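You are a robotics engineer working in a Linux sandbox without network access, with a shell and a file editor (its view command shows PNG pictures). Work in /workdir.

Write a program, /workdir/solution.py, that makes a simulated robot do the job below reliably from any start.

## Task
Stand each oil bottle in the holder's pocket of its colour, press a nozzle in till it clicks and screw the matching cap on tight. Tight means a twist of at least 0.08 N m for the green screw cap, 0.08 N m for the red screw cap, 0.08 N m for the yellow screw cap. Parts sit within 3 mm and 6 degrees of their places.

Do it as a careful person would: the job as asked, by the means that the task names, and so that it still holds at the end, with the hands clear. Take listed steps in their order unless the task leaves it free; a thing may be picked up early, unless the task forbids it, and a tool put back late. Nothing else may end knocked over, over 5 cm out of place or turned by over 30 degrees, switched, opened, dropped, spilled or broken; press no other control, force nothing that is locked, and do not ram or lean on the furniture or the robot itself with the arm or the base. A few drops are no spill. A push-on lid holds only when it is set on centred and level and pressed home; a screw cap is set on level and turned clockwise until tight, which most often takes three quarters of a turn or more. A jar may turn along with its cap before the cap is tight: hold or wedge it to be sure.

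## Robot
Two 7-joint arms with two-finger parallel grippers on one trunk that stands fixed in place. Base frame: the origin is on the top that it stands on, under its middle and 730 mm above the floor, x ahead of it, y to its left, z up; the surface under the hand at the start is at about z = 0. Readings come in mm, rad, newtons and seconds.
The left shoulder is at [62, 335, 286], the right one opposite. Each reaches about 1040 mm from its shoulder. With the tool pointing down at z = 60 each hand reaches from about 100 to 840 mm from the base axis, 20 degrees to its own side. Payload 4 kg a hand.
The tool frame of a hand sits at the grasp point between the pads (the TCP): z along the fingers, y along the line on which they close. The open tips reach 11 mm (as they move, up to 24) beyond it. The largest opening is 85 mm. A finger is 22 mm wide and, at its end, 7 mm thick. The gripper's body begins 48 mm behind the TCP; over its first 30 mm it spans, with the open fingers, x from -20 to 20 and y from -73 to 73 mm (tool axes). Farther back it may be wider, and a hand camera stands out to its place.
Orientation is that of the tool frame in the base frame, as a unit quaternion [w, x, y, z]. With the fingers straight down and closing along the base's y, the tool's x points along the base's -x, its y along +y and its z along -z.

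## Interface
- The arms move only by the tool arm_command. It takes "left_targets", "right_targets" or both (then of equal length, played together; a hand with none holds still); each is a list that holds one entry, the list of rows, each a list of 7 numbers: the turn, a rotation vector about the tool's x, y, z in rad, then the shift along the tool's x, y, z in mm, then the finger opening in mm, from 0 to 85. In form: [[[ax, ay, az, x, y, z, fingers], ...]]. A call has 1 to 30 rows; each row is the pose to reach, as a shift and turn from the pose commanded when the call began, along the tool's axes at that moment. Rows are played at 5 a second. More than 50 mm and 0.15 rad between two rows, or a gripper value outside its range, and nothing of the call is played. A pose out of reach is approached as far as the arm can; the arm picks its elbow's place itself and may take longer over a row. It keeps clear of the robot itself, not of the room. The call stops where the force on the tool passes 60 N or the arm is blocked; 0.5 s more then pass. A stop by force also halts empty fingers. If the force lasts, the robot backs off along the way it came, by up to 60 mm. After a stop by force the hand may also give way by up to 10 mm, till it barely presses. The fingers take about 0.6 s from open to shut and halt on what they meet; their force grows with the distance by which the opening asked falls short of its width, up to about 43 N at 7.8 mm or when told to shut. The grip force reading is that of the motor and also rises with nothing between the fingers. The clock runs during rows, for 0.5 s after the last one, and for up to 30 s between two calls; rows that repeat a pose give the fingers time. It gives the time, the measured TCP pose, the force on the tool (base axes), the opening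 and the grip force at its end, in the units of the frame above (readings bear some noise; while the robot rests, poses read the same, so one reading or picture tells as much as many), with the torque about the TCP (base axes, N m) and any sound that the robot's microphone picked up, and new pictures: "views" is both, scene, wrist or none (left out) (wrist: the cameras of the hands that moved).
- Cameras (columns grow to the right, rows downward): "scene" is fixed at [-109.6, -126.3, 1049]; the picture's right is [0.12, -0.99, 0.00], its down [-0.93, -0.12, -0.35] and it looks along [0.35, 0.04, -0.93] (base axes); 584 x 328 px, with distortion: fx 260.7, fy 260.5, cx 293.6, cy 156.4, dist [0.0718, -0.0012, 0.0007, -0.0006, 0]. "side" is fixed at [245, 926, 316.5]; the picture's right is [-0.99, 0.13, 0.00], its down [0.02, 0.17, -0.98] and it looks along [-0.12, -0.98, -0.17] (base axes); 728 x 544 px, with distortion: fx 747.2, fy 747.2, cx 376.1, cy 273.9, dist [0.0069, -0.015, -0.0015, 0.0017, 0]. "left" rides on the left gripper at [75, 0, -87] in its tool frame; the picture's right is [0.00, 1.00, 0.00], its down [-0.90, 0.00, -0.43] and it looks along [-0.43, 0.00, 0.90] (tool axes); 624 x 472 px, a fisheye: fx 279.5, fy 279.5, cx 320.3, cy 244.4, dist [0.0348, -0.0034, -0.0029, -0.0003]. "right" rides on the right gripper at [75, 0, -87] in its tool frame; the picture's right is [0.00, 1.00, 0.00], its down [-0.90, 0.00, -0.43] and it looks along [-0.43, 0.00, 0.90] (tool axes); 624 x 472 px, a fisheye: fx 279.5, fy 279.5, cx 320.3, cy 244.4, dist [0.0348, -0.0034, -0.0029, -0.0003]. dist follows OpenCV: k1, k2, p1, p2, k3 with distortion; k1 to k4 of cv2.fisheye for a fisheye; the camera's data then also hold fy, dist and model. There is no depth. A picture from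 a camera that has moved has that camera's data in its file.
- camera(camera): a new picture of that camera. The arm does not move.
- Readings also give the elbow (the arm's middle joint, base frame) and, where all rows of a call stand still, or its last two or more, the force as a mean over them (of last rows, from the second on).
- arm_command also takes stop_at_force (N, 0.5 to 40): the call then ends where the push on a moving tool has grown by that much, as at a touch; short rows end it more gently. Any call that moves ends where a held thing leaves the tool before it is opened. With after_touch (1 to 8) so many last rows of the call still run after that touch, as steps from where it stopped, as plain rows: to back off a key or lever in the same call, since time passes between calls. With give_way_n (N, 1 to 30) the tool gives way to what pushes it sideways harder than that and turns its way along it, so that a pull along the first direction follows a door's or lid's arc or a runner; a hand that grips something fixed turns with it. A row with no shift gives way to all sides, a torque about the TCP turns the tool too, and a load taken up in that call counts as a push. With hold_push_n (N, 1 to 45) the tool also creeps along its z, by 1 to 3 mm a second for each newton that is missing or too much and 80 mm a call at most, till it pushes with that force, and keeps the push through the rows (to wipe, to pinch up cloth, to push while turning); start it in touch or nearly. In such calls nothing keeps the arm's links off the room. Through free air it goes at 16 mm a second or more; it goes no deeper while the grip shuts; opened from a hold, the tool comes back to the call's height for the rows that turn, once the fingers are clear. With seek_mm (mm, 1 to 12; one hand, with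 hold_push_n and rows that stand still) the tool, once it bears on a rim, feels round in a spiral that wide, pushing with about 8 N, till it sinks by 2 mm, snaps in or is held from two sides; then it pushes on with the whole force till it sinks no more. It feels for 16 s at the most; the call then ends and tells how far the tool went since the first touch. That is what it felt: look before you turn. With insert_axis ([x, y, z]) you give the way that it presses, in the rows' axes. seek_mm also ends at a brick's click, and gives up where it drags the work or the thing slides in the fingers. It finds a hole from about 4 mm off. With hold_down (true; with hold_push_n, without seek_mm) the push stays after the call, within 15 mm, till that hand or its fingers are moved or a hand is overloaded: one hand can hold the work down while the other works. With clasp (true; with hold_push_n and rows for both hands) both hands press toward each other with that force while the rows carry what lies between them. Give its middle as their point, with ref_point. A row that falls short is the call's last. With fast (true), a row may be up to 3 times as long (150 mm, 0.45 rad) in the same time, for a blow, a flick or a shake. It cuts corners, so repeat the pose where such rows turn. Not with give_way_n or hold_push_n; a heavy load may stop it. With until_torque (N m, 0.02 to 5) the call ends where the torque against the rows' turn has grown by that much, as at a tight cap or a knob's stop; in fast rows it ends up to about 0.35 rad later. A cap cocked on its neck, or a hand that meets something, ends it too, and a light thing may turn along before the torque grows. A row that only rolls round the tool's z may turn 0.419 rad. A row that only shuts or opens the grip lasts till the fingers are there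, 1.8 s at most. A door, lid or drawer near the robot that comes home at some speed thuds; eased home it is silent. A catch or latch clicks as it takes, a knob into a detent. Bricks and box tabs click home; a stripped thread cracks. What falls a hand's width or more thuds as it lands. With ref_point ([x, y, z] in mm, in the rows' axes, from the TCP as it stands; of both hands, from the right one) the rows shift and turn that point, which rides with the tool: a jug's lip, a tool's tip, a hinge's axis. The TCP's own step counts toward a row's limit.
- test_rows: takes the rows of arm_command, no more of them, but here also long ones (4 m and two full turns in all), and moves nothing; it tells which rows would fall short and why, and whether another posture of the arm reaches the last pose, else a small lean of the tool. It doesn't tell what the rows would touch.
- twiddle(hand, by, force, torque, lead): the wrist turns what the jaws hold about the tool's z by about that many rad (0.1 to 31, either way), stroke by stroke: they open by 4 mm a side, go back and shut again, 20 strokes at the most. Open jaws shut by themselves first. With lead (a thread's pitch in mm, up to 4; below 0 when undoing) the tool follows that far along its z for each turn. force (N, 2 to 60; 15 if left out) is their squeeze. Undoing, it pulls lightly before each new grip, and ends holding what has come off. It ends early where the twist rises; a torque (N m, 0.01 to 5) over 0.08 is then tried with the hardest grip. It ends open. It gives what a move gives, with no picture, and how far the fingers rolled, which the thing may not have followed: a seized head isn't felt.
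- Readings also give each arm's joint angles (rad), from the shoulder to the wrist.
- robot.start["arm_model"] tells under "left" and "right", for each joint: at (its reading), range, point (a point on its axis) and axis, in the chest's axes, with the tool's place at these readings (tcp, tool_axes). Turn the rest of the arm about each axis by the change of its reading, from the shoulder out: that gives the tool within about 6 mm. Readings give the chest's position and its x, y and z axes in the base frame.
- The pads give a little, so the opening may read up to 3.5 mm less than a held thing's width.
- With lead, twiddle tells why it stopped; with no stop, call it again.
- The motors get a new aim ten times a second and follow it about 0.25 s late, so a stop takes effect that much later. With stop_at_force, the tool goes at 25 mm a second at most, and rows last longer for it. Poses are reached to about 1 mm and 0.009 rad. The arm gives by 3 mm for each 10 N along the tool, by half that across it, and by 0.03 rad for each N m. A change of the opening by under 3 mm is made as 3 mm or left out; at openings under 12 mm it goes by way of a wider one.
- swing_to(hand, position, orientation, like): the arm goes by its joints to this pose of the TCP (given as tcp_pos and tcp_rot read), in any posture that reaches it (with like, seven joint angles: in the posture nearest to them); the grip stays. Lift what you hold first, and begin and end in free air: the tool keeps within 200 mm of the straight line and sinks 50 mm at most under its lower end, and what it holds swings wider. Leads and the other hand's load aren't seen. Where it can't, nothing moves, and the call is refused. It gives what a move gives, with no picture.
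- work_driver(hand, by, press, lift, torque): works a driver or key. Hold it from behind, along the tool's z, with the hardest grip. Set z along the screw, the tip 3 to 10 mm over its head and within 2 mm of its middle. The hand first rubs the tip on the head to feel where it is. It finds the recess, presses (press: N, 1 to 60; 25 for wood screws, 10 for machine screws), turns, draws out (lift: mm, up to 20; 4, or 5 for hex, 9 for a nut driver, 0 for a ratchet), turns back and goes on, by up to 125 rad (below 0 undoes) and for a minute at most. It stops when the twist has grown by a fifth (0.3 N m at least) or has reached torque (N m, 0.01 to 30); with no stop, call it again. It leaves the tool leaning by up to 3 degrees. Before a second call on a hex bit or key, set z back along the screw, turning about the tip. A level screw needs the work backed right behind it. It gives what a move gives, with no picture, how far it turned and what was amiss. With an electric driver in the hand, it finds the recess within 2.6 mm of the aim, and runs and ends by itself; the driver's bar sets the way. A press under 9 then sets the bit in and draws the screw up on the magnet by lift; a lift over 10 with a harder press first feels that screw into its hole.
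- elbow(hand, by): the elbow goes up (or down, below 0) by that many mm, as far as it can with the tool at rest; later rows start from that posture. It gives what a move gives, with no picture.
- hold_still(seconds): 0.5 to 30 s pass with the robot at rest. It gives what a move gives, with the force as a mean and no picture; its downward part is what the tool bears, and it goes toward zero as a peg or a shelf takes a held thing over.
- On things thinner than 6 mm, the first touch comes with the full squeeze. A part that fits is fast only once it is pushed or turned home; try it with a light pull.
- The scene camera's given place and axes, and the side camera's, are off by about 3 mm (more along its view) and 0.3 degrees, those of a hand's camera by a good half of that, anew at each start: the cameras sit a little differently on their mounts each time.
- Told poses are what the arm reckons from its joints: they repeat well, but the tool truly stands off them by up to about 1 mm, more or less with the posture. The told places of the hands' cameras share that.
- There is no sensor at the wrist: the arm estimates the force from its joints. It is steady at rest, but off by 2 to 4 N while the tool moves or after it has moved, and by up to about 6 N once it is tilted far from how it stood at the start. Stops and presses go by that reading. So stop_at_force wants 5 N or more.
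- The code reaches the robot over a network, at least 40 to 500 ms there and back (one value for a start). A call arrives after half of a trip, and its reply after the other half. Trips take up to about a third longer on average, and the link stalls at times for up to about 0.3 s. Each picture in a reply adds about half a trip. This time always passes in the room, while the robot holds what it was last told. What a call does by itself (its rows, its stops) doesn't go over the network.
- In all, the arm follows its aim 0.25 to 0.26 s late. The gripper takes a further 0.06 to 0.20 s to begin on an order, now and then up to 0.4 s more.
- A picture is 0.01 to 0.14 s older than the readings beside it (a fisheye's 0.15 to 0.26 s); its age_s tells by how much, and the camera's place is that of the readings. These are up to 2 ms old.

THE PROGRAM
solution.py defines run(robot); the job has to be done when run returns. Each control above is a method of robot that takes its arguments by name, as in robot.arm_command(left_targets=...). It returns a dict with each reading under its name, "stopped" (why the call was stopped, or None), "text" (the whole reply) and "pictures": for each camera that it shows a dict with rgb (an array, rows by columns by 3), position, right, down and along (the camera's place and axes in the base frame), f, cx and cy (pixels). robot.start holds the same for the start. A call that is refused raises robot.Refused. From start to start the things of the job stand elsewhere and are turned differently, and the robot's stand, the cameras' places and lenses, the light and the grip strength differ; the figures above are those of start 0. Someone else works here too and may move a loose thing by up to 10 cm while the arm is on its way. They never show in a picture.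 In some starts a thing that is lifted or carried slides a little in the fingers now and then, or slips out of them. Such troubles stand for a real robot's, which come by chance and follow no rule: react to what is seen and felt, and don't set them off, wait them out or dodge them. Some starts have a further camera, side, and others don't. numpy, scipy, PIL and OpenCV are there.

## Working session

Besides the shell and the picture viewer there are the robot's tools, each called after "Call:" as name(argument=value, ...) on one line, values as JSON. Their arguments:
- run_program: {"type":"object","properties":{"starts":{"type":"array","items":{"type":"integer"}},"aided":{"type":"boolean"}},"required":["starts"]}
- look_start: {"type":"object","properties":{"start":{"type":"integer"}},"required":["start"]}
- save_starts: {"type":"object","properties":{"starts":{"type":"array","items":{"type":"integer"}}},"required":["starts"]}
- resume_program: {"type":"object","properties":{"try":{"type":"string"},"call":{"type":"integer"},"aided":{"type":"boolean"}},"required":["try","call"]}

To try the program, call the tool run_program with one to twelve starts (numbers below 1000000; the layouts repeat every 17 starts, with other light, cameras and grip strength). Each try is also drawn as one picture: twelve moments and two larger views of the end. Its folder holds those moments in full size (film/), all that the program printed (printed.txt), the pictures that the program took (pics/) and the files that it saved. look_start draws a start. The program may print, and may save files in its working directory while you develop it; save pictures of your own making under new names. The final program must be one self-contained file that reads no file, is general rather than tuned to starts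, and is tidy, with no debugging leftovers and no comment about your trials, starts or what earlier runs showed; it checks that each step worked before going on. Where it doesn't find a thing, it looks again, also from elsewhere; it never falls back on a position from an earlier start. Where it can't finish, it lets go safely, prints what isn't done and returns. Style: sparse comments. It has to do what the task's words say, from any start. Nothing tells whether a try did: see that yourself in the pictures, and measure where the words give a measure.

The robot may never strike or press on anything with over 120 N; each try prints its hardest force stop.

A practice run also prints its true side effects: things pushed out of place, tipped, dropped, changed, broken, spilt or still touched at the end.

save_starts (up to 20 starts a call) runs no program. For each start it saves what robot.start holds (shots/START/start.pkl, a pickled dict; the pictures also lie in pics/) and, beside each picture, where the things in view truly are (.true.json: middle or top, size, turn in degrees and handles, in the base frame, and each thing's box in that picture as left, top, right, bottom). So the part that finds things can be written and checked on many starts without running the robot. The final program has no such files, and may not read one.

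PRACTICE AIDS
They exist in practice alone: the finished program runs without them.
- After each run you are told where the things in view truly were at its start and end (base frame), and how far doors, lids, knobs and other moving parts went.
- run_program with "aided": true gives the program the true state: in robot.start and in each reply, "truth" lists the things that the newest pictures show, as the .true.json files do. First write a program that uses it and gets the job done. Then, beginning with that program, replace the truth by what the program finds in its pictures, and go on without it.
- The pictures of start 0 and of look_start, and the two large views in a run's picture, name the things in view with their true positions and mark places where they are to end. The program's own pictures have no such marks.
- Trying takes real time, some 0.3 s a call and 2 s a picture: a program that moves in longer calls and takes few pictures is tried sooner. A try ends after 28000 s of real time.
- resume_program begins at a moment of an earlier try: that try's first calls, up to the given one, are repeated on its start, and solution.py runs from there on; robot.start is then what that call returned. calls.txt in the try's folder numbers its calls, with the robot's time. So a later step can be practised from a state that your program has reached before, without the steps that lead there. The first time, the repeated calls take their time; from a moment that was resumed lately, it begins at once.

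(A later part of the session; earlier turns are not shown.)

```bash
cd /workdir && cat src/d_body.py
```

```text
# ---------------------------------------------------------------- moving

def slab(top):
    return Solid(pose((0, 0, top - 500)), (3000, 3000, 500), 0.0)


def downward(yaw=0.0):
    """Tool pointing down, with the camera on the side opposite to yaw."""
    return turn(yaw * Z) @ np.diag([-1.0, 1.0, -1.0])


class Body:
    """The robot: its readings, and moves that keep track of the commanded poses."""

    def __init__(self, robot):
        self.robot, self.reading = robot, robot.start
        self.arms = {hand: Arm(hand, robot.start) for hand in HANDS}
        self.aim = {hand: self.tool(hand) for hand in HANDS}
        self.opening = {hand: min(self.width(hand), OPEN) for hand in HANDS}
        self.parks = {hand: self.park_posture(arm) for hand, arm in self.arms.items()}
        self.random, self.sounds = np.random.default_rng(0), ""

    @staticmethod
    def park_posture(arm):
        T = pose(arm.shoulder + (235, arm.side * 200, 120), downward(arm.side * 100 * DEG))
        return arm.follow(arm.solve(T[None], 0.0)[0], [T])[0]

    def tool(self, hand):
        w, *v = self.reading[hand + "_tcp_rot"]
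        return pose(self.reading[hand + "_tcp_pos"], Rotation.from_quat([*v, w]).as_matrix())

    def joints(self, hand):
        return np.array(self.reading[hand + "_joint angles"])

    def width(self, hand):
        return self.reading[hand + "_gripper_width"]

    def force(self, hand):
        return np.array(self.reading[hand + "_force"])

    def call(self, name, **arguments):
        try:
            reply = getattr(self.robot, name)(**arguments)
        except self.robot.Refused as refusal:
            raise Trouble(f"{name} was refused: {refusal}") from None
        self.reading = {**self.reading, **reply}
        self.sounds += str(reply.get("heard", ""))
        dbg_call(self, name, arguments, reply)  #DBG
        return reply

    def rows(self, hand, poses):
        steps = inverse(self.aim[hand]) @ poses
        rows = np.c_[turn_vector(steps[:, :3, :3]), steps[:, :3, 3], np.full(len(steps), self.opening[hand])]
        return {hand + "_targets": [rows.tolist()]}

    def play(self, hand, poses, **options):
        """Goes through the poses; tells whether the last one was reached without a stop."""
        poses = np.array(poses)
        while len(poses):
            reach = length(turn_vector(self.aim[hand][:3, :3].T @ poses[:30, :3, :3]))
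            count = int(np.argmax(reach > 2.8)) or 30
            part, poses = poses[:count], poses[count:]
            reply = self.call("arm_command", **self.rows(hand, part), **options)
            if reply["stopped"] or "out of reach" in reply["text"] or "hold_push_n" in options:
                self.aim[hand] = self.tool(hand)
                return False
            self.aim[hand] = part[-1]
        return True

    def go(self, hand, *corners, step=30.0, angle=0.12, **options):
        return self.play(hand, through([self.aim[hand], *corners], step, angle), **options)

    def must_go(self, hand, *corners, **options):
        if not self.go(hand, *corners, **options):
            raise Trouble(f"the {hand} hand was stopped on its way")

    def jaws(self, hand, opening):
        self.opening[hand] = float(np.clip(opening, 0, OPEN))
        self.play(hand, [self.aim[hand]] * 3)

    def can_follow(self, hand, poses):
        """Asks the robot whether it would reach these poses, one after another."""
        poses = poses[np.unique(np.linspace(0, len(poses) - 1, 30).round().astype(int))]
        try:
            return "every row is in reach" in self.robot.test_rows(**self.rows(hand, poses))["text"]
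        except self.robot.Refused:
            return False

    def own_solids(self, hand, parked=False):
        """What of the robot this hand's arm must avoid: (for the hand, for the links)."""
        other = HANDS[hand == "left"]
        q = self.parks[other] if parked else self.joints(other)
        rest = MAST + self.arms[other].column + self.arms[other].link_solids(q, OPEN)
        return rest + self.arms[hand].column, rest

    def swing_gap(self, hand, q, solids):
        arm = self.arms[hand]
        for_hand, for_links = self.own_solids(hand)
        gap = hand_clearance(arm.forward(q)[0], hand_balls(self.opening[hand]), solids + for_hand)
        return np.minimum(gap, arm.link_clearance(q, solids + for_links))

    def route(self, hand, goal, solids):
        """Postures between which straight joint moves stay clear, found in a lazily checked road map."""
        arm, start = self.arms[hand], self.joints(hand)
        margin = min(22.0, *(self.swing_gap(hand, np.array([start, goal]), solids) - 2))

        def clear(a, b):
            return self.swing_gap(hand, np.linspace(a, b, int(np.abs(b - a).max() / 0.04) + 2), solids).min() > margin

        if clear(start, goal):
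            return [start, goal]
        nodes = []
        for q in np.linspace(start, goal, 5):
            T = arm.forward(q[None])[0][0]
            for shift in ((0, 0, 70), (0, 0, 160), (90, 0, 90), (150, 0, 220), (0, 0, 280)):
                lifted = arm.follow(q, between(T, moved(T, shift), 60))
                nodes += [] if lifted is None else [lifted[-1]]
            nodes += [np.append(self.parks[hand][:6], q[6]), *(q + self.random.normal(0, 0.35, (12, 7)))]
        nodes = np.array(nodes)
        nodes = nodes[(arm.slack(nodes) > 0.05) & (arm.forward(nodes)[0][:, 2, 2] < -0.3)]
        nodes = np.vstack([start, goal, nodes[self.swing_gap(hand, nodes, solids) > margin + 5]])
        steps = np.abs(nodes[:, None] - nodes)
        cost = steps.max(-1) + 0.3 * steps[..., :6].sum(-1) + 0.4
        passed = set()
        for _ in range(400):
            total, before = dijkstra(cost, indices=0, return_predecessors=True)
            if np.isinf(total[1]):
                break
            path = [1]
            while path[0]:
                path.insert(0, before[path[0]])
            for edge in zip(path, path[1:]):
                if edge not in passed and not clear(*nodes[list(edge)]):
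                    cost[edge] = cost[edge[::-1]] = 0
                    break
                passed.add(edge)
            else:
                return list(nodes[path])
        raise Trouble(f"no clear way for the {hand} arm")

    def swing(self, hand, goal, solids):
        """Takes the arm to a posture, in swings short enough to run as they were checked."""
        arm = self.arms[hand]
        route = self.route(hand, goal, solids)
        for a, b in zip(route, route[1:]):
            for q in np.linspace(a, b, int(np.abs(b - a)[:6].max() / 0.9) + 2)[1:]:
                T = arm.forward(q[None])[0][0]
                *v, w = Rotation.from_matrix(T[:3, :3]).as_quat().tolist()
                reply = self.call("swing_to", hand=hand, position=T[:3, 3].tolist(), orientation=[w, *v],
                                  like=q.tolist())
                arrived = not reply["stopped"] and apart(self.tool(hand), T)[0] < 4
                self.aim[hand] = T if arrived else self.tool(hand)
                if not arrived:
                    raise Trouble(f"the {hand} arm was stopped in a swing")

    def park(self, hand, solids):
        if np.abs(self.joints(hand) - self.parks[hand]).max() > 0.15:
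            self.swing(hand, self.parks[hand], solids)
```

```bash
cd /workdir && cat src/e_vision.py src/f_scene.py
```

```text
# ---------------------------------------------------------------- seeing

def ramp(value, low, high):
    return np.clip((value - low) / (high - low), 0, 1)


def log_colour(rgb):
    """Redness, blueness and lightness."""
    log = np.log(rgb + np.float32(5))
    return np.stack([log[..., 0] - log[..., 1], log[..., 2] - log[..., 1], log.mean(-1)], -1)


# How well a colour, taken relative to the table's, goes with each material.
TONES = {
    "green": lambda a, b, l: ramp(-a, 0.1, 0.3) * ramp(-b, -0.15, 0.0),
    "red": lambda a, b, l: ramp(a + 0.35 * b, 0.22, 0.45),
    "yellow": lambda a, b, l: ramp(-b, 0.3, 0.65) * ramp(0.07 - 0.27 * b - a, -0.05, 0.05) * ramp(a, -0.25, -0.1),
    "white": lambda a, b, l: np.clip(l + 2 * np.minimum(b, 0.2) - 2 * np.maximum(abs(a + 0.05) - 0.1, 0), -0.6, 1.5),
    "wood": lambda a, b, l: ramp(a - 0.4 * b, 0.1, 0.25) * ramp(a + 0.27 * b, -0.02, 0.08) * ramp(-b, 0.0, 0.1),
    "light": lambda a, b, l: 5 + 1.5 * l,
}
TABLE_POINTS = np.stack(np.meshgrid(np.arange(0, 760, 12.0), np.arange(-450, 560, 12.0), [0.0]), -1).reshape(-1, 3)


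class View:
    """A picture, its camera, and the parts of the robot that were in the way."""

    def __init__(self, picture, tool=None, screens=()):
        self.R = np.array([picture["right"], picture["down"], picture["along"]])
        self.told = self.eye = np.array(picture["position"], float)
        self.K = np.array([[picture["f"], 0, picture["cx"]], [0, picture["fy"], picture["cy"]], [0, 0, 1]])
        self.dist, self.fisheye = np.array(picture["dist"], float), picture["model"] == "fisheye"
        self.rgb, self.tool, self.screens = picture["rgb"], tool, list(screens)
        self.trust = 1.0 if tool is not None else 0.3
        self.table = np.array([0.1, -0.25, 4.6])

    def table_colours(self, solids):
        points = TABLE_POINTS[self.sees(TABLE_POINTS, solids)]
        return log_colour(self.sample(self.project(points))), length(points - self.eye) ** -2.0

    def gauge(self, tint, solids):
        """Takes the bare table, whose tint in this camera is known, as the reference for all colours."""
        colours, weight = self.table_colours(solids)
        bare = length((colours[:, :2] - tint) / (0.04, 0.07)) < 1
        self.table = np.append(tint, np.average(colours[bare, 2], 0, weight[bare]) if bare.sum() > 10 else 4.5)

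    def project(self, points):
        x, y, z = np.moveaxis((points - self.eye) @ self.R.T, -1, 0)
        d = self.dist
        if self.fisheye:
            r = np.hypot(x, y) + 1e-9
            t = np.minimum(np.arctan2(r, z), 1.5)
            s = t * (1 + t ** 2 * (d[0] + t ** 2 * (d[1] + t ** 2 * (d[2] + t ** 2 * d[3])))) / r
            u, v = x * s, y * s
        else:
            z = np.maximum(z, np.hypot(x, y) / 1.7 + 1e-9)
            x, y = x / z, y / z
            r = x * x + y * y
            s = 1 + r * (d[0] + r * (d[1] + r * d[4]))
            u, v = x * s + 2 * d[2] * x * y + d[3] * (r + 2 * x * x), y * s + d[2] * (r + 2 * y * y) + 2 * d[3] * x * y
        return np.stack([u, v], -1) * self.K.diagonal()[:2] + self.K[:2, 2]

    def rays(self, pixels):
        undistort = cv2.fisheye.undistortPoints if self.fisheye else cv2.undistortPoints
        flat = undistort(np.array(pixels, float).reshape(-1, 1, 2), self.K, self.dist).reshape(-1, 2)
        return unit(np.c_[flat, np.ones(len(flat))] @ self.R)

    def sees(self, points, solids=()):
        """Which points are in the picture and not behind a solid."""
        flat = points.reshape(-1, 3)
        size = np.array(self.rgb.shape[1::-1])
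        seen = (np.abs(self.project(flat) - size / 2) < size / 2 - 4).all(1)
        seen &= unit(flat - self.eye) @ self.R[2] > (0.55 if self.fisheye else 0.52)
        for solid in self.screens + list(solids):
            index = np.flatnonzero(seen)
            start = (self.eye - solid.T[:3, 3]) @ solid.T[:3, :3]
            if (np.abs(start) > solid.half).any():
                way = solid.T[:3, :3].T @ (flat[index] - self.eye).T + 1e-9
                middle, span = -start[:, None] / way, np.array(solid.half)[:, None] / np.abs(way)
                seen[index] = np.maximum((middle - span).max(0), 0) > np.minimum((middle + span).min(0), 1)
        return seen.reshape(points.shape[:-1])

    def narrowed(self, solids, point, size):
        """This view with just those screens and solids that may hide a thing at a point."""
        view, way = copy.copy(self), np.linspace(self.eye, point, 24)
        view.screens = [s for s in self.screens + list(solids)
                        if s.distance(way).min() < size + s.r / 2 + length(self.eye - point) / 40]
        return view

    def sample(self, pixels):
        flat = pixels.reshape(-1, 2)
        rgb = [map_coordinates(self.rgb[..., k], flat.T[::-1], np.float32, 1, "nearest") for k in range(3)]
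        return np.stack(rgb, -1).reshape(*pixels.shape[:-1], 3)

    def tone(self, name, rgb):
        return TONES[name](*np.moveaxis(log_colour(rgb) - self.table, -1, 0))

    def scale(self, point):
        """Pixels for each mm at a point."""
        return self.K[0, 0] / length(point - self.eye)

    def outline(self, pieces):
        """Points on the silhouette of convex pieces, and the outward normals there in the picture."""
        middle = np.vstack(pieces).mean(0)
        R = frame(self.R[1], unit(np.vstack(pieces) - self.eye).mean(0))
        step = max(1.5 / self.scale(middle), np.ptp(np.vstack(pieces), axis=0).max() / 60)

        def flatten(points):
            local = (points - self.eye) @ R
            return (1000 * local[:, :2] / np.maximum(local[:, 2:], 1)).astype(np.float32)

        rims = [piece[cv2.convexHull(flatten(piece), returnPoints=False)[:, 0]] for piece in pieces]
        points, tangents = [], []
        for rim in rims:
            edges = np.roll(rim, -1, 0) - rim
            ends = np.cumsum(length(edges))
            along = np.arange(step / 2, ends[-1], step)
            k = np.searchsorted(ends, along)
            on = rim[k] + edges[k] - unit(edges[k]) * (ends[k] - along)[:, None]
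            free = np.ones(len(on), bool)
            for other in rims:
                if other is not rim:
                    corners = flatten(other)
                    sides, to = unit(np.roll(corners, -1, 0) - corners), flatten(on)[:, None] - corners
                    free &= (sides[:, 0] * to[..., 1] - sides[:, 1] * to[..., 0]).min(1) < -0.3
            points.append(on[free])
            tangents.append(unit(edges[k])[free])
        points = np.vstack(points)
        tangents = unit(self.project(points + 0.1 * np.vstack(tangents)) - self.project(points))
        return points, tangents[:, ::-1] * (1, -1)

    def edges(self, points, normals, tone, reach):
        """Offset in pixels of the material's edge along each normal, and how plain that edge is."""
        steps = np.arange(-int(2 * reach) - 4, int(2 * reach) + 5) / 2
        rgb = self.sample(self.project(points)[:, None] + steps[:, None] * normals[:, None])
        rgb = gaussian_filter1d(rgb, 1.0, axis=1)
        if tone == "any":
            colour = log_colour(rgb) * (2.0, 2.0, 1.5)
            contrast = np.clip(length(colour[:, :-8] - colour[:, 8:]) - 0.1, 0, 1)
        else:
            match = self.tone(tone, rgb)
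            contrast = np.clip(match[:, :-8] - match[:, 8:], 0, 1) * ramp(match[:, :-8], -0.3, 0.2)
        slope = length(rgb[:, 5:-3] - rgb[:, 3:-5])
        best = np.argmax(contrast * np.sqrt(slope) * (1 - 0.5 * (steps[4:-4] / reach) ** 2), 1)
        rows = np.arange(len(best))[:, None]
        near = np.clip(best[:, None] + np.arange(-2, 3), 0, slope.shape[1] - 1)
        weight = (slope[rows, near] - slope[rows, near].min(1, keepdims=True)) ** 2 + 1e-6
        return (steps[4 + near] * weight).sum(1) / weight.sum(1), contrast[rows[:, 0], best]


# Flat patches with a plain edge: outline, the way they face, and their tone, or None for a dark hole.
MARKS = {"bottle": [(ring(BOTTLE_HEIGHT, 6.5), Z, None)]
         + [(np.array([(x, side * 14, z) for x in (-14.3, 14.3) for z in (35, 79)]), side * Y, "white") for side in (1, -1)],
         "holder": [(ring(HOLDER_HEIGHT, 24.8, 15.3, 7.5, cx=k * POCKET_PITCH), Z, None) for k in (-1, 0, 1)]}
# Below these heights an outline is blurred by shadows and reflections.
PLAIN_ABOVE = {"bottle": 65.0, "holder": 3.0}
Model = namedtuple("Model", "pieces tone marks above")
Fit = namedtuple("Fit", "T score seen")


def model_of(kind, colour):
    return Model(SHAPES[kind], colour, MARKS.get(kind, []), PLAIN_ABOVE.get(kind, -1.0))


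def contour(view, model, T, solids=()):
    """The visible edges of a model as (points, normals, tone), and the share of them that is visible."""
    points, normals = view.outline([apply(T, piece) for piece in model.pieces])
    plain = (points - T[:3, 3]) @ T[:3, 2] > model.above
    lines = [(points[plain], normals[plain], model.tone)]
    for corners, facing, tone in model.marks:
        if unit(view.eye - apply(T, corners.mean(0))) @ T[:3, :3] @ facing > (0.12 if tone else 0.3):
            points, normals = view.outline([apply(T, corners)])
            lines.append((points, normals, tone) if tone else (points, -normals, "light"))
    seen = [view.sees(points, solids) for points, _, _ in lines]
    lines = [(points[s], normals[s], tone) for (points, normals, tone), s in zip(lines, seen) if s.any()]
    return lines, np.concatenate(seen).sum() / max(sum(map(len, seen)), 1)


def robust_step(J, offset, trust, spread):
    step = np.zeros(J.shape[1])
    for softness in (3, 1.5, 1, 1):
        weight = trust / (1 + ((offset - J @ step) / (spread * softness)) ** 2)
        step = np.linalg.solve(J.T * weight @ J + 0.05 * np.eye(len(step)), J.T * weight @ offset)
    return step


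def fit(views, model, T, solids=(), shifts=(X, Y), turns=(Z,), reach=8.0):
    """Moves a model along shifts and about turns until its outline lies on the edges in the views."""
    middle = (np.vstack(model.pieces).min(0) + np.vstack(model.pieces).max(0)) / 2
    size = length(np.vstack(model.pieces) - middle).max()
    views = [view.narrowed(solids, apply(T, middle), size + reach) for view in views]
    views = [view for view in views if view.sees(apply(T, np.vstack(model.pieces))).any()]
    moves = np.array([np.r_[v, 0, 0, 0] for v in shifts] + [np.r_[0, 0, 0, v] / size for v in turns]).reshape(-1, 6)
    for reach in np.geomspace(reach, min(reach, 1.0), 6) if len(moves) else ():
        centre, rows = apply(T, middle), [np.zeros((0, len(moves) + 3))]
        for view in views:
            pixels = max(reach * view.scale(centre), 2.0 if view.tool is not None else 3.0)
            for points, normals, tone in contour(view, model, T)[0]:
                offset, plain = view.edges(points, normals, tone, pixels)
                nudged = points + 0.1 * (moves[:, None, :3] + np.cross(moves[:, None, 3:], points - centre))
                slopes = 10 * ((view.project(nudged) - view.project(points)) * normals).sum(-1)
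                rows.append(np.c_[slopes.T, offset, ramp(plain, 0.05, 0.5) * view.trust ** 2, 0 * offset + pixels / 3])
        rows = np.vstack(rows)
        twist = robust_step(rows[:, :-3], *rows[:, -3:].T) @ moves
        R = turn(twist[3:])
        T = pose(centre + twist[:3] - R @ centre, R) @ T
    score = weight = seen = 0.0
    for view in views:
        lines, share = contour(view, model, T)
        scale = view.scale(apply(T, middle))
        slack = max(0.8, 0.6 * scale, 0.012 * size * scale) * (1 if view.tool is not None else 2.5)
        if share > 0.15:
            offset, plain = np.hstack([view.edges(*line, 2 * slack) for line in lines])
            score += np.mean(ramp(plain, 0.1, 0.45) * np.exp(-0.5 * (offset / slack) ** 2)) * share * scale * view.trust
            weight += share * scale * view.trust
            seen += share * min(1.0, 1.6 * scale if size < 80 else 1) * (view.trust if size < 200 else 1)
    return Fit(T, score / max(weight, 1e-6), seen)


def table_tint(views):
    """The commonest tint of the table in views of one camera."""
    tints = np.vstack([view.table_colours([])[0][:, :2] for view in views] + [[(0.1, -0.25)]])
    tints = tints[length((tints - (0.1, -0.25)) / (0.17, 0.22)) < 1]
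    near = length((tints[::max(1, len(tints) // 150), None] - tints) / (0.03, 0.05)) < 1
    return tints[near[np.argmax(near.sum(1))]].mean(0)


def spots(z, xs, ys, cy=0.0):
    """Points at every pairing of the given x and y, to both sides."""
    return np.unique([(i * x, cy + j * y, z) for x in xs for y in ys for i in (1, -1) for j in (1, -1)], axis=0)


# For the search: cell size, number of headings, points that should show the thing and points that should not.
PROBES = {
    "holder": (6, 30, [spots(41, (0, 42, 85, 122), [26]), spots(41, (42, 122), [0])],
               [spots(41, (20, 60, 110), [52]), spots(41, (0, 12, 73, 85, 97, 148), [0])]),
    "stand": (6, 18, [spots(14, (20, 56), [12])], [spots(14, (0, 45), [34]), spots(14, [80], [10])]),
    "carton": (14, 24, [spots(z, (0, 80, 160), (0, 120)) for z in (15, 185)],
               [spots(z, *xy) for z in (0, 200) for xy in (((0, 130), [175]), ([215], (0, 100)))]),
    "leaflet": (10, 60, [spots(z, (0, 100, 190), [0], 0.6 * z - 95) for z in (20, 130, 245)],
                [spots(z, xs, [0], 0.6 * z - 95) for z, xs in ((20, [240]), (130, [240]), (245, [240]), (300, (0, 150)))]
                + [spots(0, (0, 100, 190), [0], -125)]),
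    "bottle": (4, 1, [ring(z, 8, n=2) for z in (12, 55, 95)], [ring(z, 38, n=3) for z in (55, 95)]),
    "cap": (4, 1, [ring(14, 6, n=2)], [ring(14, 30, n=3)]),
    "nozzle": (3, 1, [ring(11, 3, n=2)], [ring(11, 20, n=3)]),
}


def search(views, kind, tone, area, solids, count):
    """The likeliest places (x, y, heading) of a thing that rests on the level z of an area."""
    cell, headings, inside, outside = PROBES[kind]
    (x0, x1), (y0, y1), level = area
    margin = int(length(np.vstack(outside)[:, :2]).max() / cell) + 2
    xs, ys = (np.arange(a - margin * cell, b + margin * cell, cell) for a, b in ((x0, x1), (y0, y1)))
    layers = {}
    for z in set(np.vstack(inside + outside)[:, 2]):
        points = np.stack(np.broadcast_arrays(xs[:, None], ys, float(z + level)), -1).astype(np.float32)
        total, weight = 0.0, 0.1
        for view in views:
            seen = view.sees(points[1::3, 1::3], solids).astype(np.float32)
            seen = cv2.resize(seen, points.shape[1::-1]) ** 2 * view.scale(points)
            rgb = cv2.remap(view.rgb, view.project(points).astype(np.float32), None, cv2.INTER_LINEAR)
            total, weight = total + seen * np.maximum(view.tone(tone, rgb), 0), weight + seen
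        layers[z] = (total / weight).astype(np.float32)
    angles = np.arange(headings) / headings * (2 * np.pi if kind == "leaflet" else np.pi)
    scores = np.zeros((headings, len(xs) - 2 * margin, len(ys) - 2 * margin), np.float32)
    for score, angle in zip(scores, angles):
        for points, sign in ((np.vstack(inside), 1), (np.vstack(outside), -1)):
            for (i, j, _), z in zip(np.round(points @ turn(angle * Z).T / cell).astype(int) + margin, points[:, 2]):
                score += sign / len(points) * layers[z][i:i + score.shape[0], j:j + score.shape[1]]
    best = scores.max(0)
    peaks = np.argwhere((best == maximum_filter(best, 7)) & (best > 0.12))
    peaks = peaks[np.argsort(-best[tuple(peaks.T)])[:count]]
    return [(xs[i + margin], ys[j + margin], angles[scores[:, i, j].argmax()]) for i, j in peaks]


def open_end(views, T, solids):
    """Evidence that the foot of a cap is its open end: a closed end is evenly lit, an open one is not."""
    evidence = 0.0
    for z, sign in ((0.0, 1), (CAP_HEIGHT, -1)):
        disc = apply(T, np.vstack([ring(z, r, n=n) for r, n in ((2, 2), (4.5, 4), (7, 6), (9, 7))]))
        for view in views:
            facing = -sign * unit(view.eye - disc.mean(0)) @ T[:3, 2]
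            if facing > 0.25 and view.sees(disc, solids).all():
                spread = np.ptp(np.percentile(log_colour(view.sample(view.project(disc)))[:, 2], (8, 92)))
                plain = min(1, facing * view.scale(disc[0]) / 0.45) ** 2 * view.trust
                dbg('end', sign, round(facing, 2), round(view.scale(disc[0]), 2), round(spread, 2)) if VERB else 0  #DBG
                evidence += sign * np.clip((spread - 0.42) / 0.25, -0.8, 1.3) * plain
    return evidence


VERB = False  #DBG
def camera_error(views):
    """How far a hand camera sits from its told place, in the tool's axes, as the open finger pads show it."""
    lines = [((11, 49.2, 7), (11, 49.2, -22), 20), ((11, 44, 7), (11, 44, -22), 12), ((-7, 42.5, 10.9), (7, 42.5, 10.9), 20),
             ((-10.7, 42.5, 5), (-10.7, 42.5, -21), 24), ((11, 44, 7.2), (11, 48, 8), 6)]
    points = np.vstack([np.linspace(*line) * (1, side, 1) for line in lines for side in (1, -1)])
    smooth = [cv2.GaussianBlur(np.sqrt(view.rgb.astype(np.float32)), (0, 0), 0.9) for view in views]
    edges = np.sqrt(np.median([length(np.dstack([cv2.Sobel(s, -1, 1, 0), cv2.Sobel(s, -1, 0, 1)])) for s in smooth], 0))
    view, error = views[0], np.zeros(3)
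    for step, n in ((0.6, 11), (0.2, 4), (0.06, 4)):
        tries = error + step * np.array(list(itertools.product(range(-n, n + 1), repeat=3)))
        pixels = view.project(apply(view.tool, points - tries[:, None]) + view.eye - view.told)
        error = tries[map_coordinates(edges, np.moveaxis(pixels, -1, 0)[::-1], order=1).sum(1).argmax()]
    return error


# ---------------------------------------------------------------- where things are

FIXTURE_AREA = ((0, 1100), (-850, 850), 0.0)
PART_AREA = ((-80, 860), (-620, 700), 0.0)
SURE = 0.45


def lying(count, y=Z):
    return [turn(k * np.pi / 4 * Z) @ frame(y, X) for k in range(count)]


# The ways in which a part may rest, the usual ones first.
POSTURES = {"bottle": [[turn(k * np.pi / 4 * Z) for k in range(4)], lying(8) + lying(8, Y)],
            "cap": [lying(4) + [np.eye(3)]], "nozzle": [lying(8) + [np.eye(3)]]}


class Scene:
    """What is known of the things on the table."""

    def __init__(self):
        self.fixtures = [Thing("leaflet", "white"), Thing("carton", "wood"), Thing("holder", "white"),
                         Thing("stand", "wood")]
        self.holder = self.fixtures[2]
        self.bottles = [Thing("bottle", colour) for colour in COLOURS]
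        self.caps = [Thing("cap", colour) for colour in COLOURS]
        self.nozzles = [Thing("nozzle", "white") for _ in COLOURS]
        self.parts = self.bottles + self.caps + self.nozzles
        self.things = self.fixtures + self.parts
        self.pockets, self.held, self.ghosts, self.expected = None, None, [], []

    def pocket(self, colour):
        return self.holder.T @ pose((self.pockets[colour], 0, POCKET_FLOOR))

    def solids(self, *without):
        there = [thing for thing in self.things if thing.T is not None and thing not in without]
        return [solid for thing in there for solid in thing.solids()] + self.expected

    def level(self, thing):
        """Height of what a loose part rests on."""
        return apply(thing.T, np.vstack(SHAPES[thing.kind]))[:, 2].min()

    def on_table(self, points):
        """Which points lie well between things that stand on the table."""
        feet = [apply(thing.T, SHAPES[thing.kind][0]) for thing in self.fixtures if thing.T is not None]
        feet = np.vstack(feet + [(60, 380, 0), (60, -380, 0)])
        hull = cv2.convexHull(feet[feet[:, 2] < 1, :2].astype(np.float32))
        return np.array([cv2.pointPolygonTest(hull, (float(x), float(y)), True) > 15 for x, y, _ in points])

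    def missing(self):
        return [thing for thing in self.things if thing.T is None and not thing.absent]

    def riders(self, bottle):
        return [part for part in self.nozzles + self.caps if part.seat is bottle]

    def shift(self, thing, T):
        for rider in self.riders(thing):
            rider.T = T @ inverse(thing.T) @ rider.T
        thing.T = T

    def fit(self, views, thing, T, reach=8.0, known=False):
        """A nozzle that is known to be there may, in a shadow, be darker than the table."""
        spin = () if thing.kind in ("cap", "nozzle") and abs(T[2, 2]) > 0.9 else (Z,)
        tone = "any" if known and thing.kind == "nozzle" else thing.colour
        return fit(views, model_of(thing.kind, tone), T, self.solids(thing), turns=spin, reach=reach)

    def has_room(self, thing, T):
        core = apply(T, 0.5 * np.vstack(SHAPES[thing.kind]) + Z * height(thing.kind) / 4)
        return clearance(core, 0.0, self.solids(thing) + MAST[:1]) > 0

    def sightings(self, views, thing, area):
        """Fits of a thing at the likeliest places in an area, the best first."""
        kind, level, screens = thing.kind, area[2], self.solids(thing)
        if thing in self.fixtures:
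            screens = [s for other in self.fixtures if other.T is not None for s in other.solids()]
            places = search(views, kind, thing.colour, area, screens, 5)
            fits = [self.fit(views, thing, standing(place, place[2]), 3 * PROBES[kind][0]) for place in places]
            return sorted(fits, key=lambda f: -f.score)
        fits = []
        for postures, probe in zip(POSTURES[kind], (kind, "cap")):
            for place in search(views, probe, thing.colour, area, screens, 8 if kind == "nozzle" else 3):
                tries = [resting(kind, place, R, level) for R in postures]
                tries = [self.fit(views, thing, T, 8 if probe == kind else 25) for T in tries if self.has_room(thing, T)]
                fits += sorted(tries, key=lambda f: -f.score)[:1]
            if any(f.score > SURE for f in fits):
                break
        return sorted(fits, key=lambda f: -f.score)

    def find(self, views, things=None, area=None):
        """Looks for things in an area, or all over the table."""
        found = {}
        for thing in things or self.missing():
            if str(thing) not in found:
                found[str(thing)] = self.sightings(views, thing, area or (PART_AREA if thing in self.parts else FIXTURE_AREA))
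                dbg(thing, [(round(f.score, 2), round(f.seen, 1)) for f in found[str(thing)]]) if VERB else 0  #DBG
            for f in found[str(thing)]:
                doubted = sum(length(f.T[:3, 3] - place) < 30 for name, place in self.ghosts if name == str(thing))
                needed = SURE + 0.12 * (thing.kind == "nozzle") + 0.08 * doubted
                if f.score > needed and f.seen > 0.55 and self.has_room(thing, f.T):
                    thing.T, thing.views, thing.evidence = f.T, [], 0.0
                    self.remember(thing, views)
                    dbg("found", thing, thing.centre.round(1), thing.axis.round(2), round(f.score, 2), round(f.seen, 1))  #DBG
                    break

    def remember(self, thing, views):
        """Keeps the views that show a thing best, and turns a cap's pose end for end if they call for it."""
        model, solids = model_of(thing.kind, thing.colour), self.solids(thing)
        worth = {view: contour(view, model, thing.T, solids)[1] * view.scale(thing.centre) * view.trust
                 for view in thing.views + views}
        thing.views = [view for view in sorted(worth, key=worth.get, reverse=True)[:4] if worth[view] > 0.02]
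        if thing.kind == "cap":
            thing.evidence += open_end(views, thing.T, solids)
            if thing.evidence < 0:
                thing.T, thing.evidence = thing.T @ pose(Z * CAP_HEIGHT, turn(np.pi * Y)), -thing.evidence

    def follow(self, view):
        """Checks all things against a new view, and refines their poses or finds where they have gone."""
        for thing in self.things:
            if thing.T is None or thing is self.held or view in thing.views or thing.seat in self.bottles:
                continue
            loose, scale = thing in self.parts and not thing.seat, view.scale(thing.centre)
            f = self.fit([view], thing, thing.T, 6 if thing in self.parts else 12)
            if f.seen < 0.15:
                continue
            if thing.kind == "nozzle" and scale > 0.75 and f.seen > 0.6:
                tries = [resting("nozzle", thing.centre, R, self.level(thing)) for R in POSTURES["nozzle"][0]]
                other = max((self.fit([view], thing, T) for T in tries), key=lambda f: f.score)
                if other.score > max(0.65, f.score + 0.08) and other.T[:3, 2] @ thing.axis < 0.9:
                    f, thing.T, thing.views = other, other.T, []
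            shift = length(apply(f.T, Z * height(thing.kind) / 2) - thing.centre)
            if f.score > SURE and shift < (3 + 2 / scale if thing in self.parts else 12):
                self.remember(thing, [view])
                if view in thing.views:
                    self.shift(thing, self.fit(thing.views, thing, thing.T, 4).T)
            elif loose and f.seen > 0.7 and self.fit([view], thing, thing.T, 2, True).score < SURE:
                dbg("doubt", thing, round(f.score, 2), round(f.seen, 2), round(shift, 1))  #DBG
                before, (x, y, _) = thing.T, thing.centre
                self.find([view], [thing], ((x - 130, x + 130), (y - 130, y + 130), 0.0))
                if thing.T is before and f.score < 0.3:
                    dbg("lost", thing)  #DBG
                    self.ghosts.append((str(thing), before[:3, 3]))
                    thing.lose()

    def read_labels(self, views):
        """Tells which pocket has which colour from the labels on the holder's side."""
        solids, places = self.solids(self.holder), (-POCKET_PITCH, 0, POCKET_PITCH)
        votes = np.zeros((3, 3))
        for side, view, (k, x) in itertools.product((1, -1), views, enumerate(places)):
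            points = apply(self.holder.T, [(x + dx, side * 35, z) for dx in range(-28, 29, 7) for z in (12, 20, 28)])
            facing = side * unit(view.eye - points.mean(0)) @ self.holder.T[:3, 1]
            if facing * view.scale(points[0]) > 0.08:
                rgb, seen = view.sample(view.project(points)), view.sees(points, solids)
                votes[k] += [np.mean(view.tone(colour, rgb) * seen) for colour in COLOURS]
        orders = sorted(itertools.permutations(range(3)), key=lambda order: -votes[order, range(3)].sum())
        dbg("labels", votes.round(1).tolist())  #DBG
        if votes[orders[0], range(3)].sum() > votes[orders[1], range(3)].sum() + 0.6:
            self.pockets = {colour: places[k] for colour, k in zip(COLOURS, orders[0])}
```

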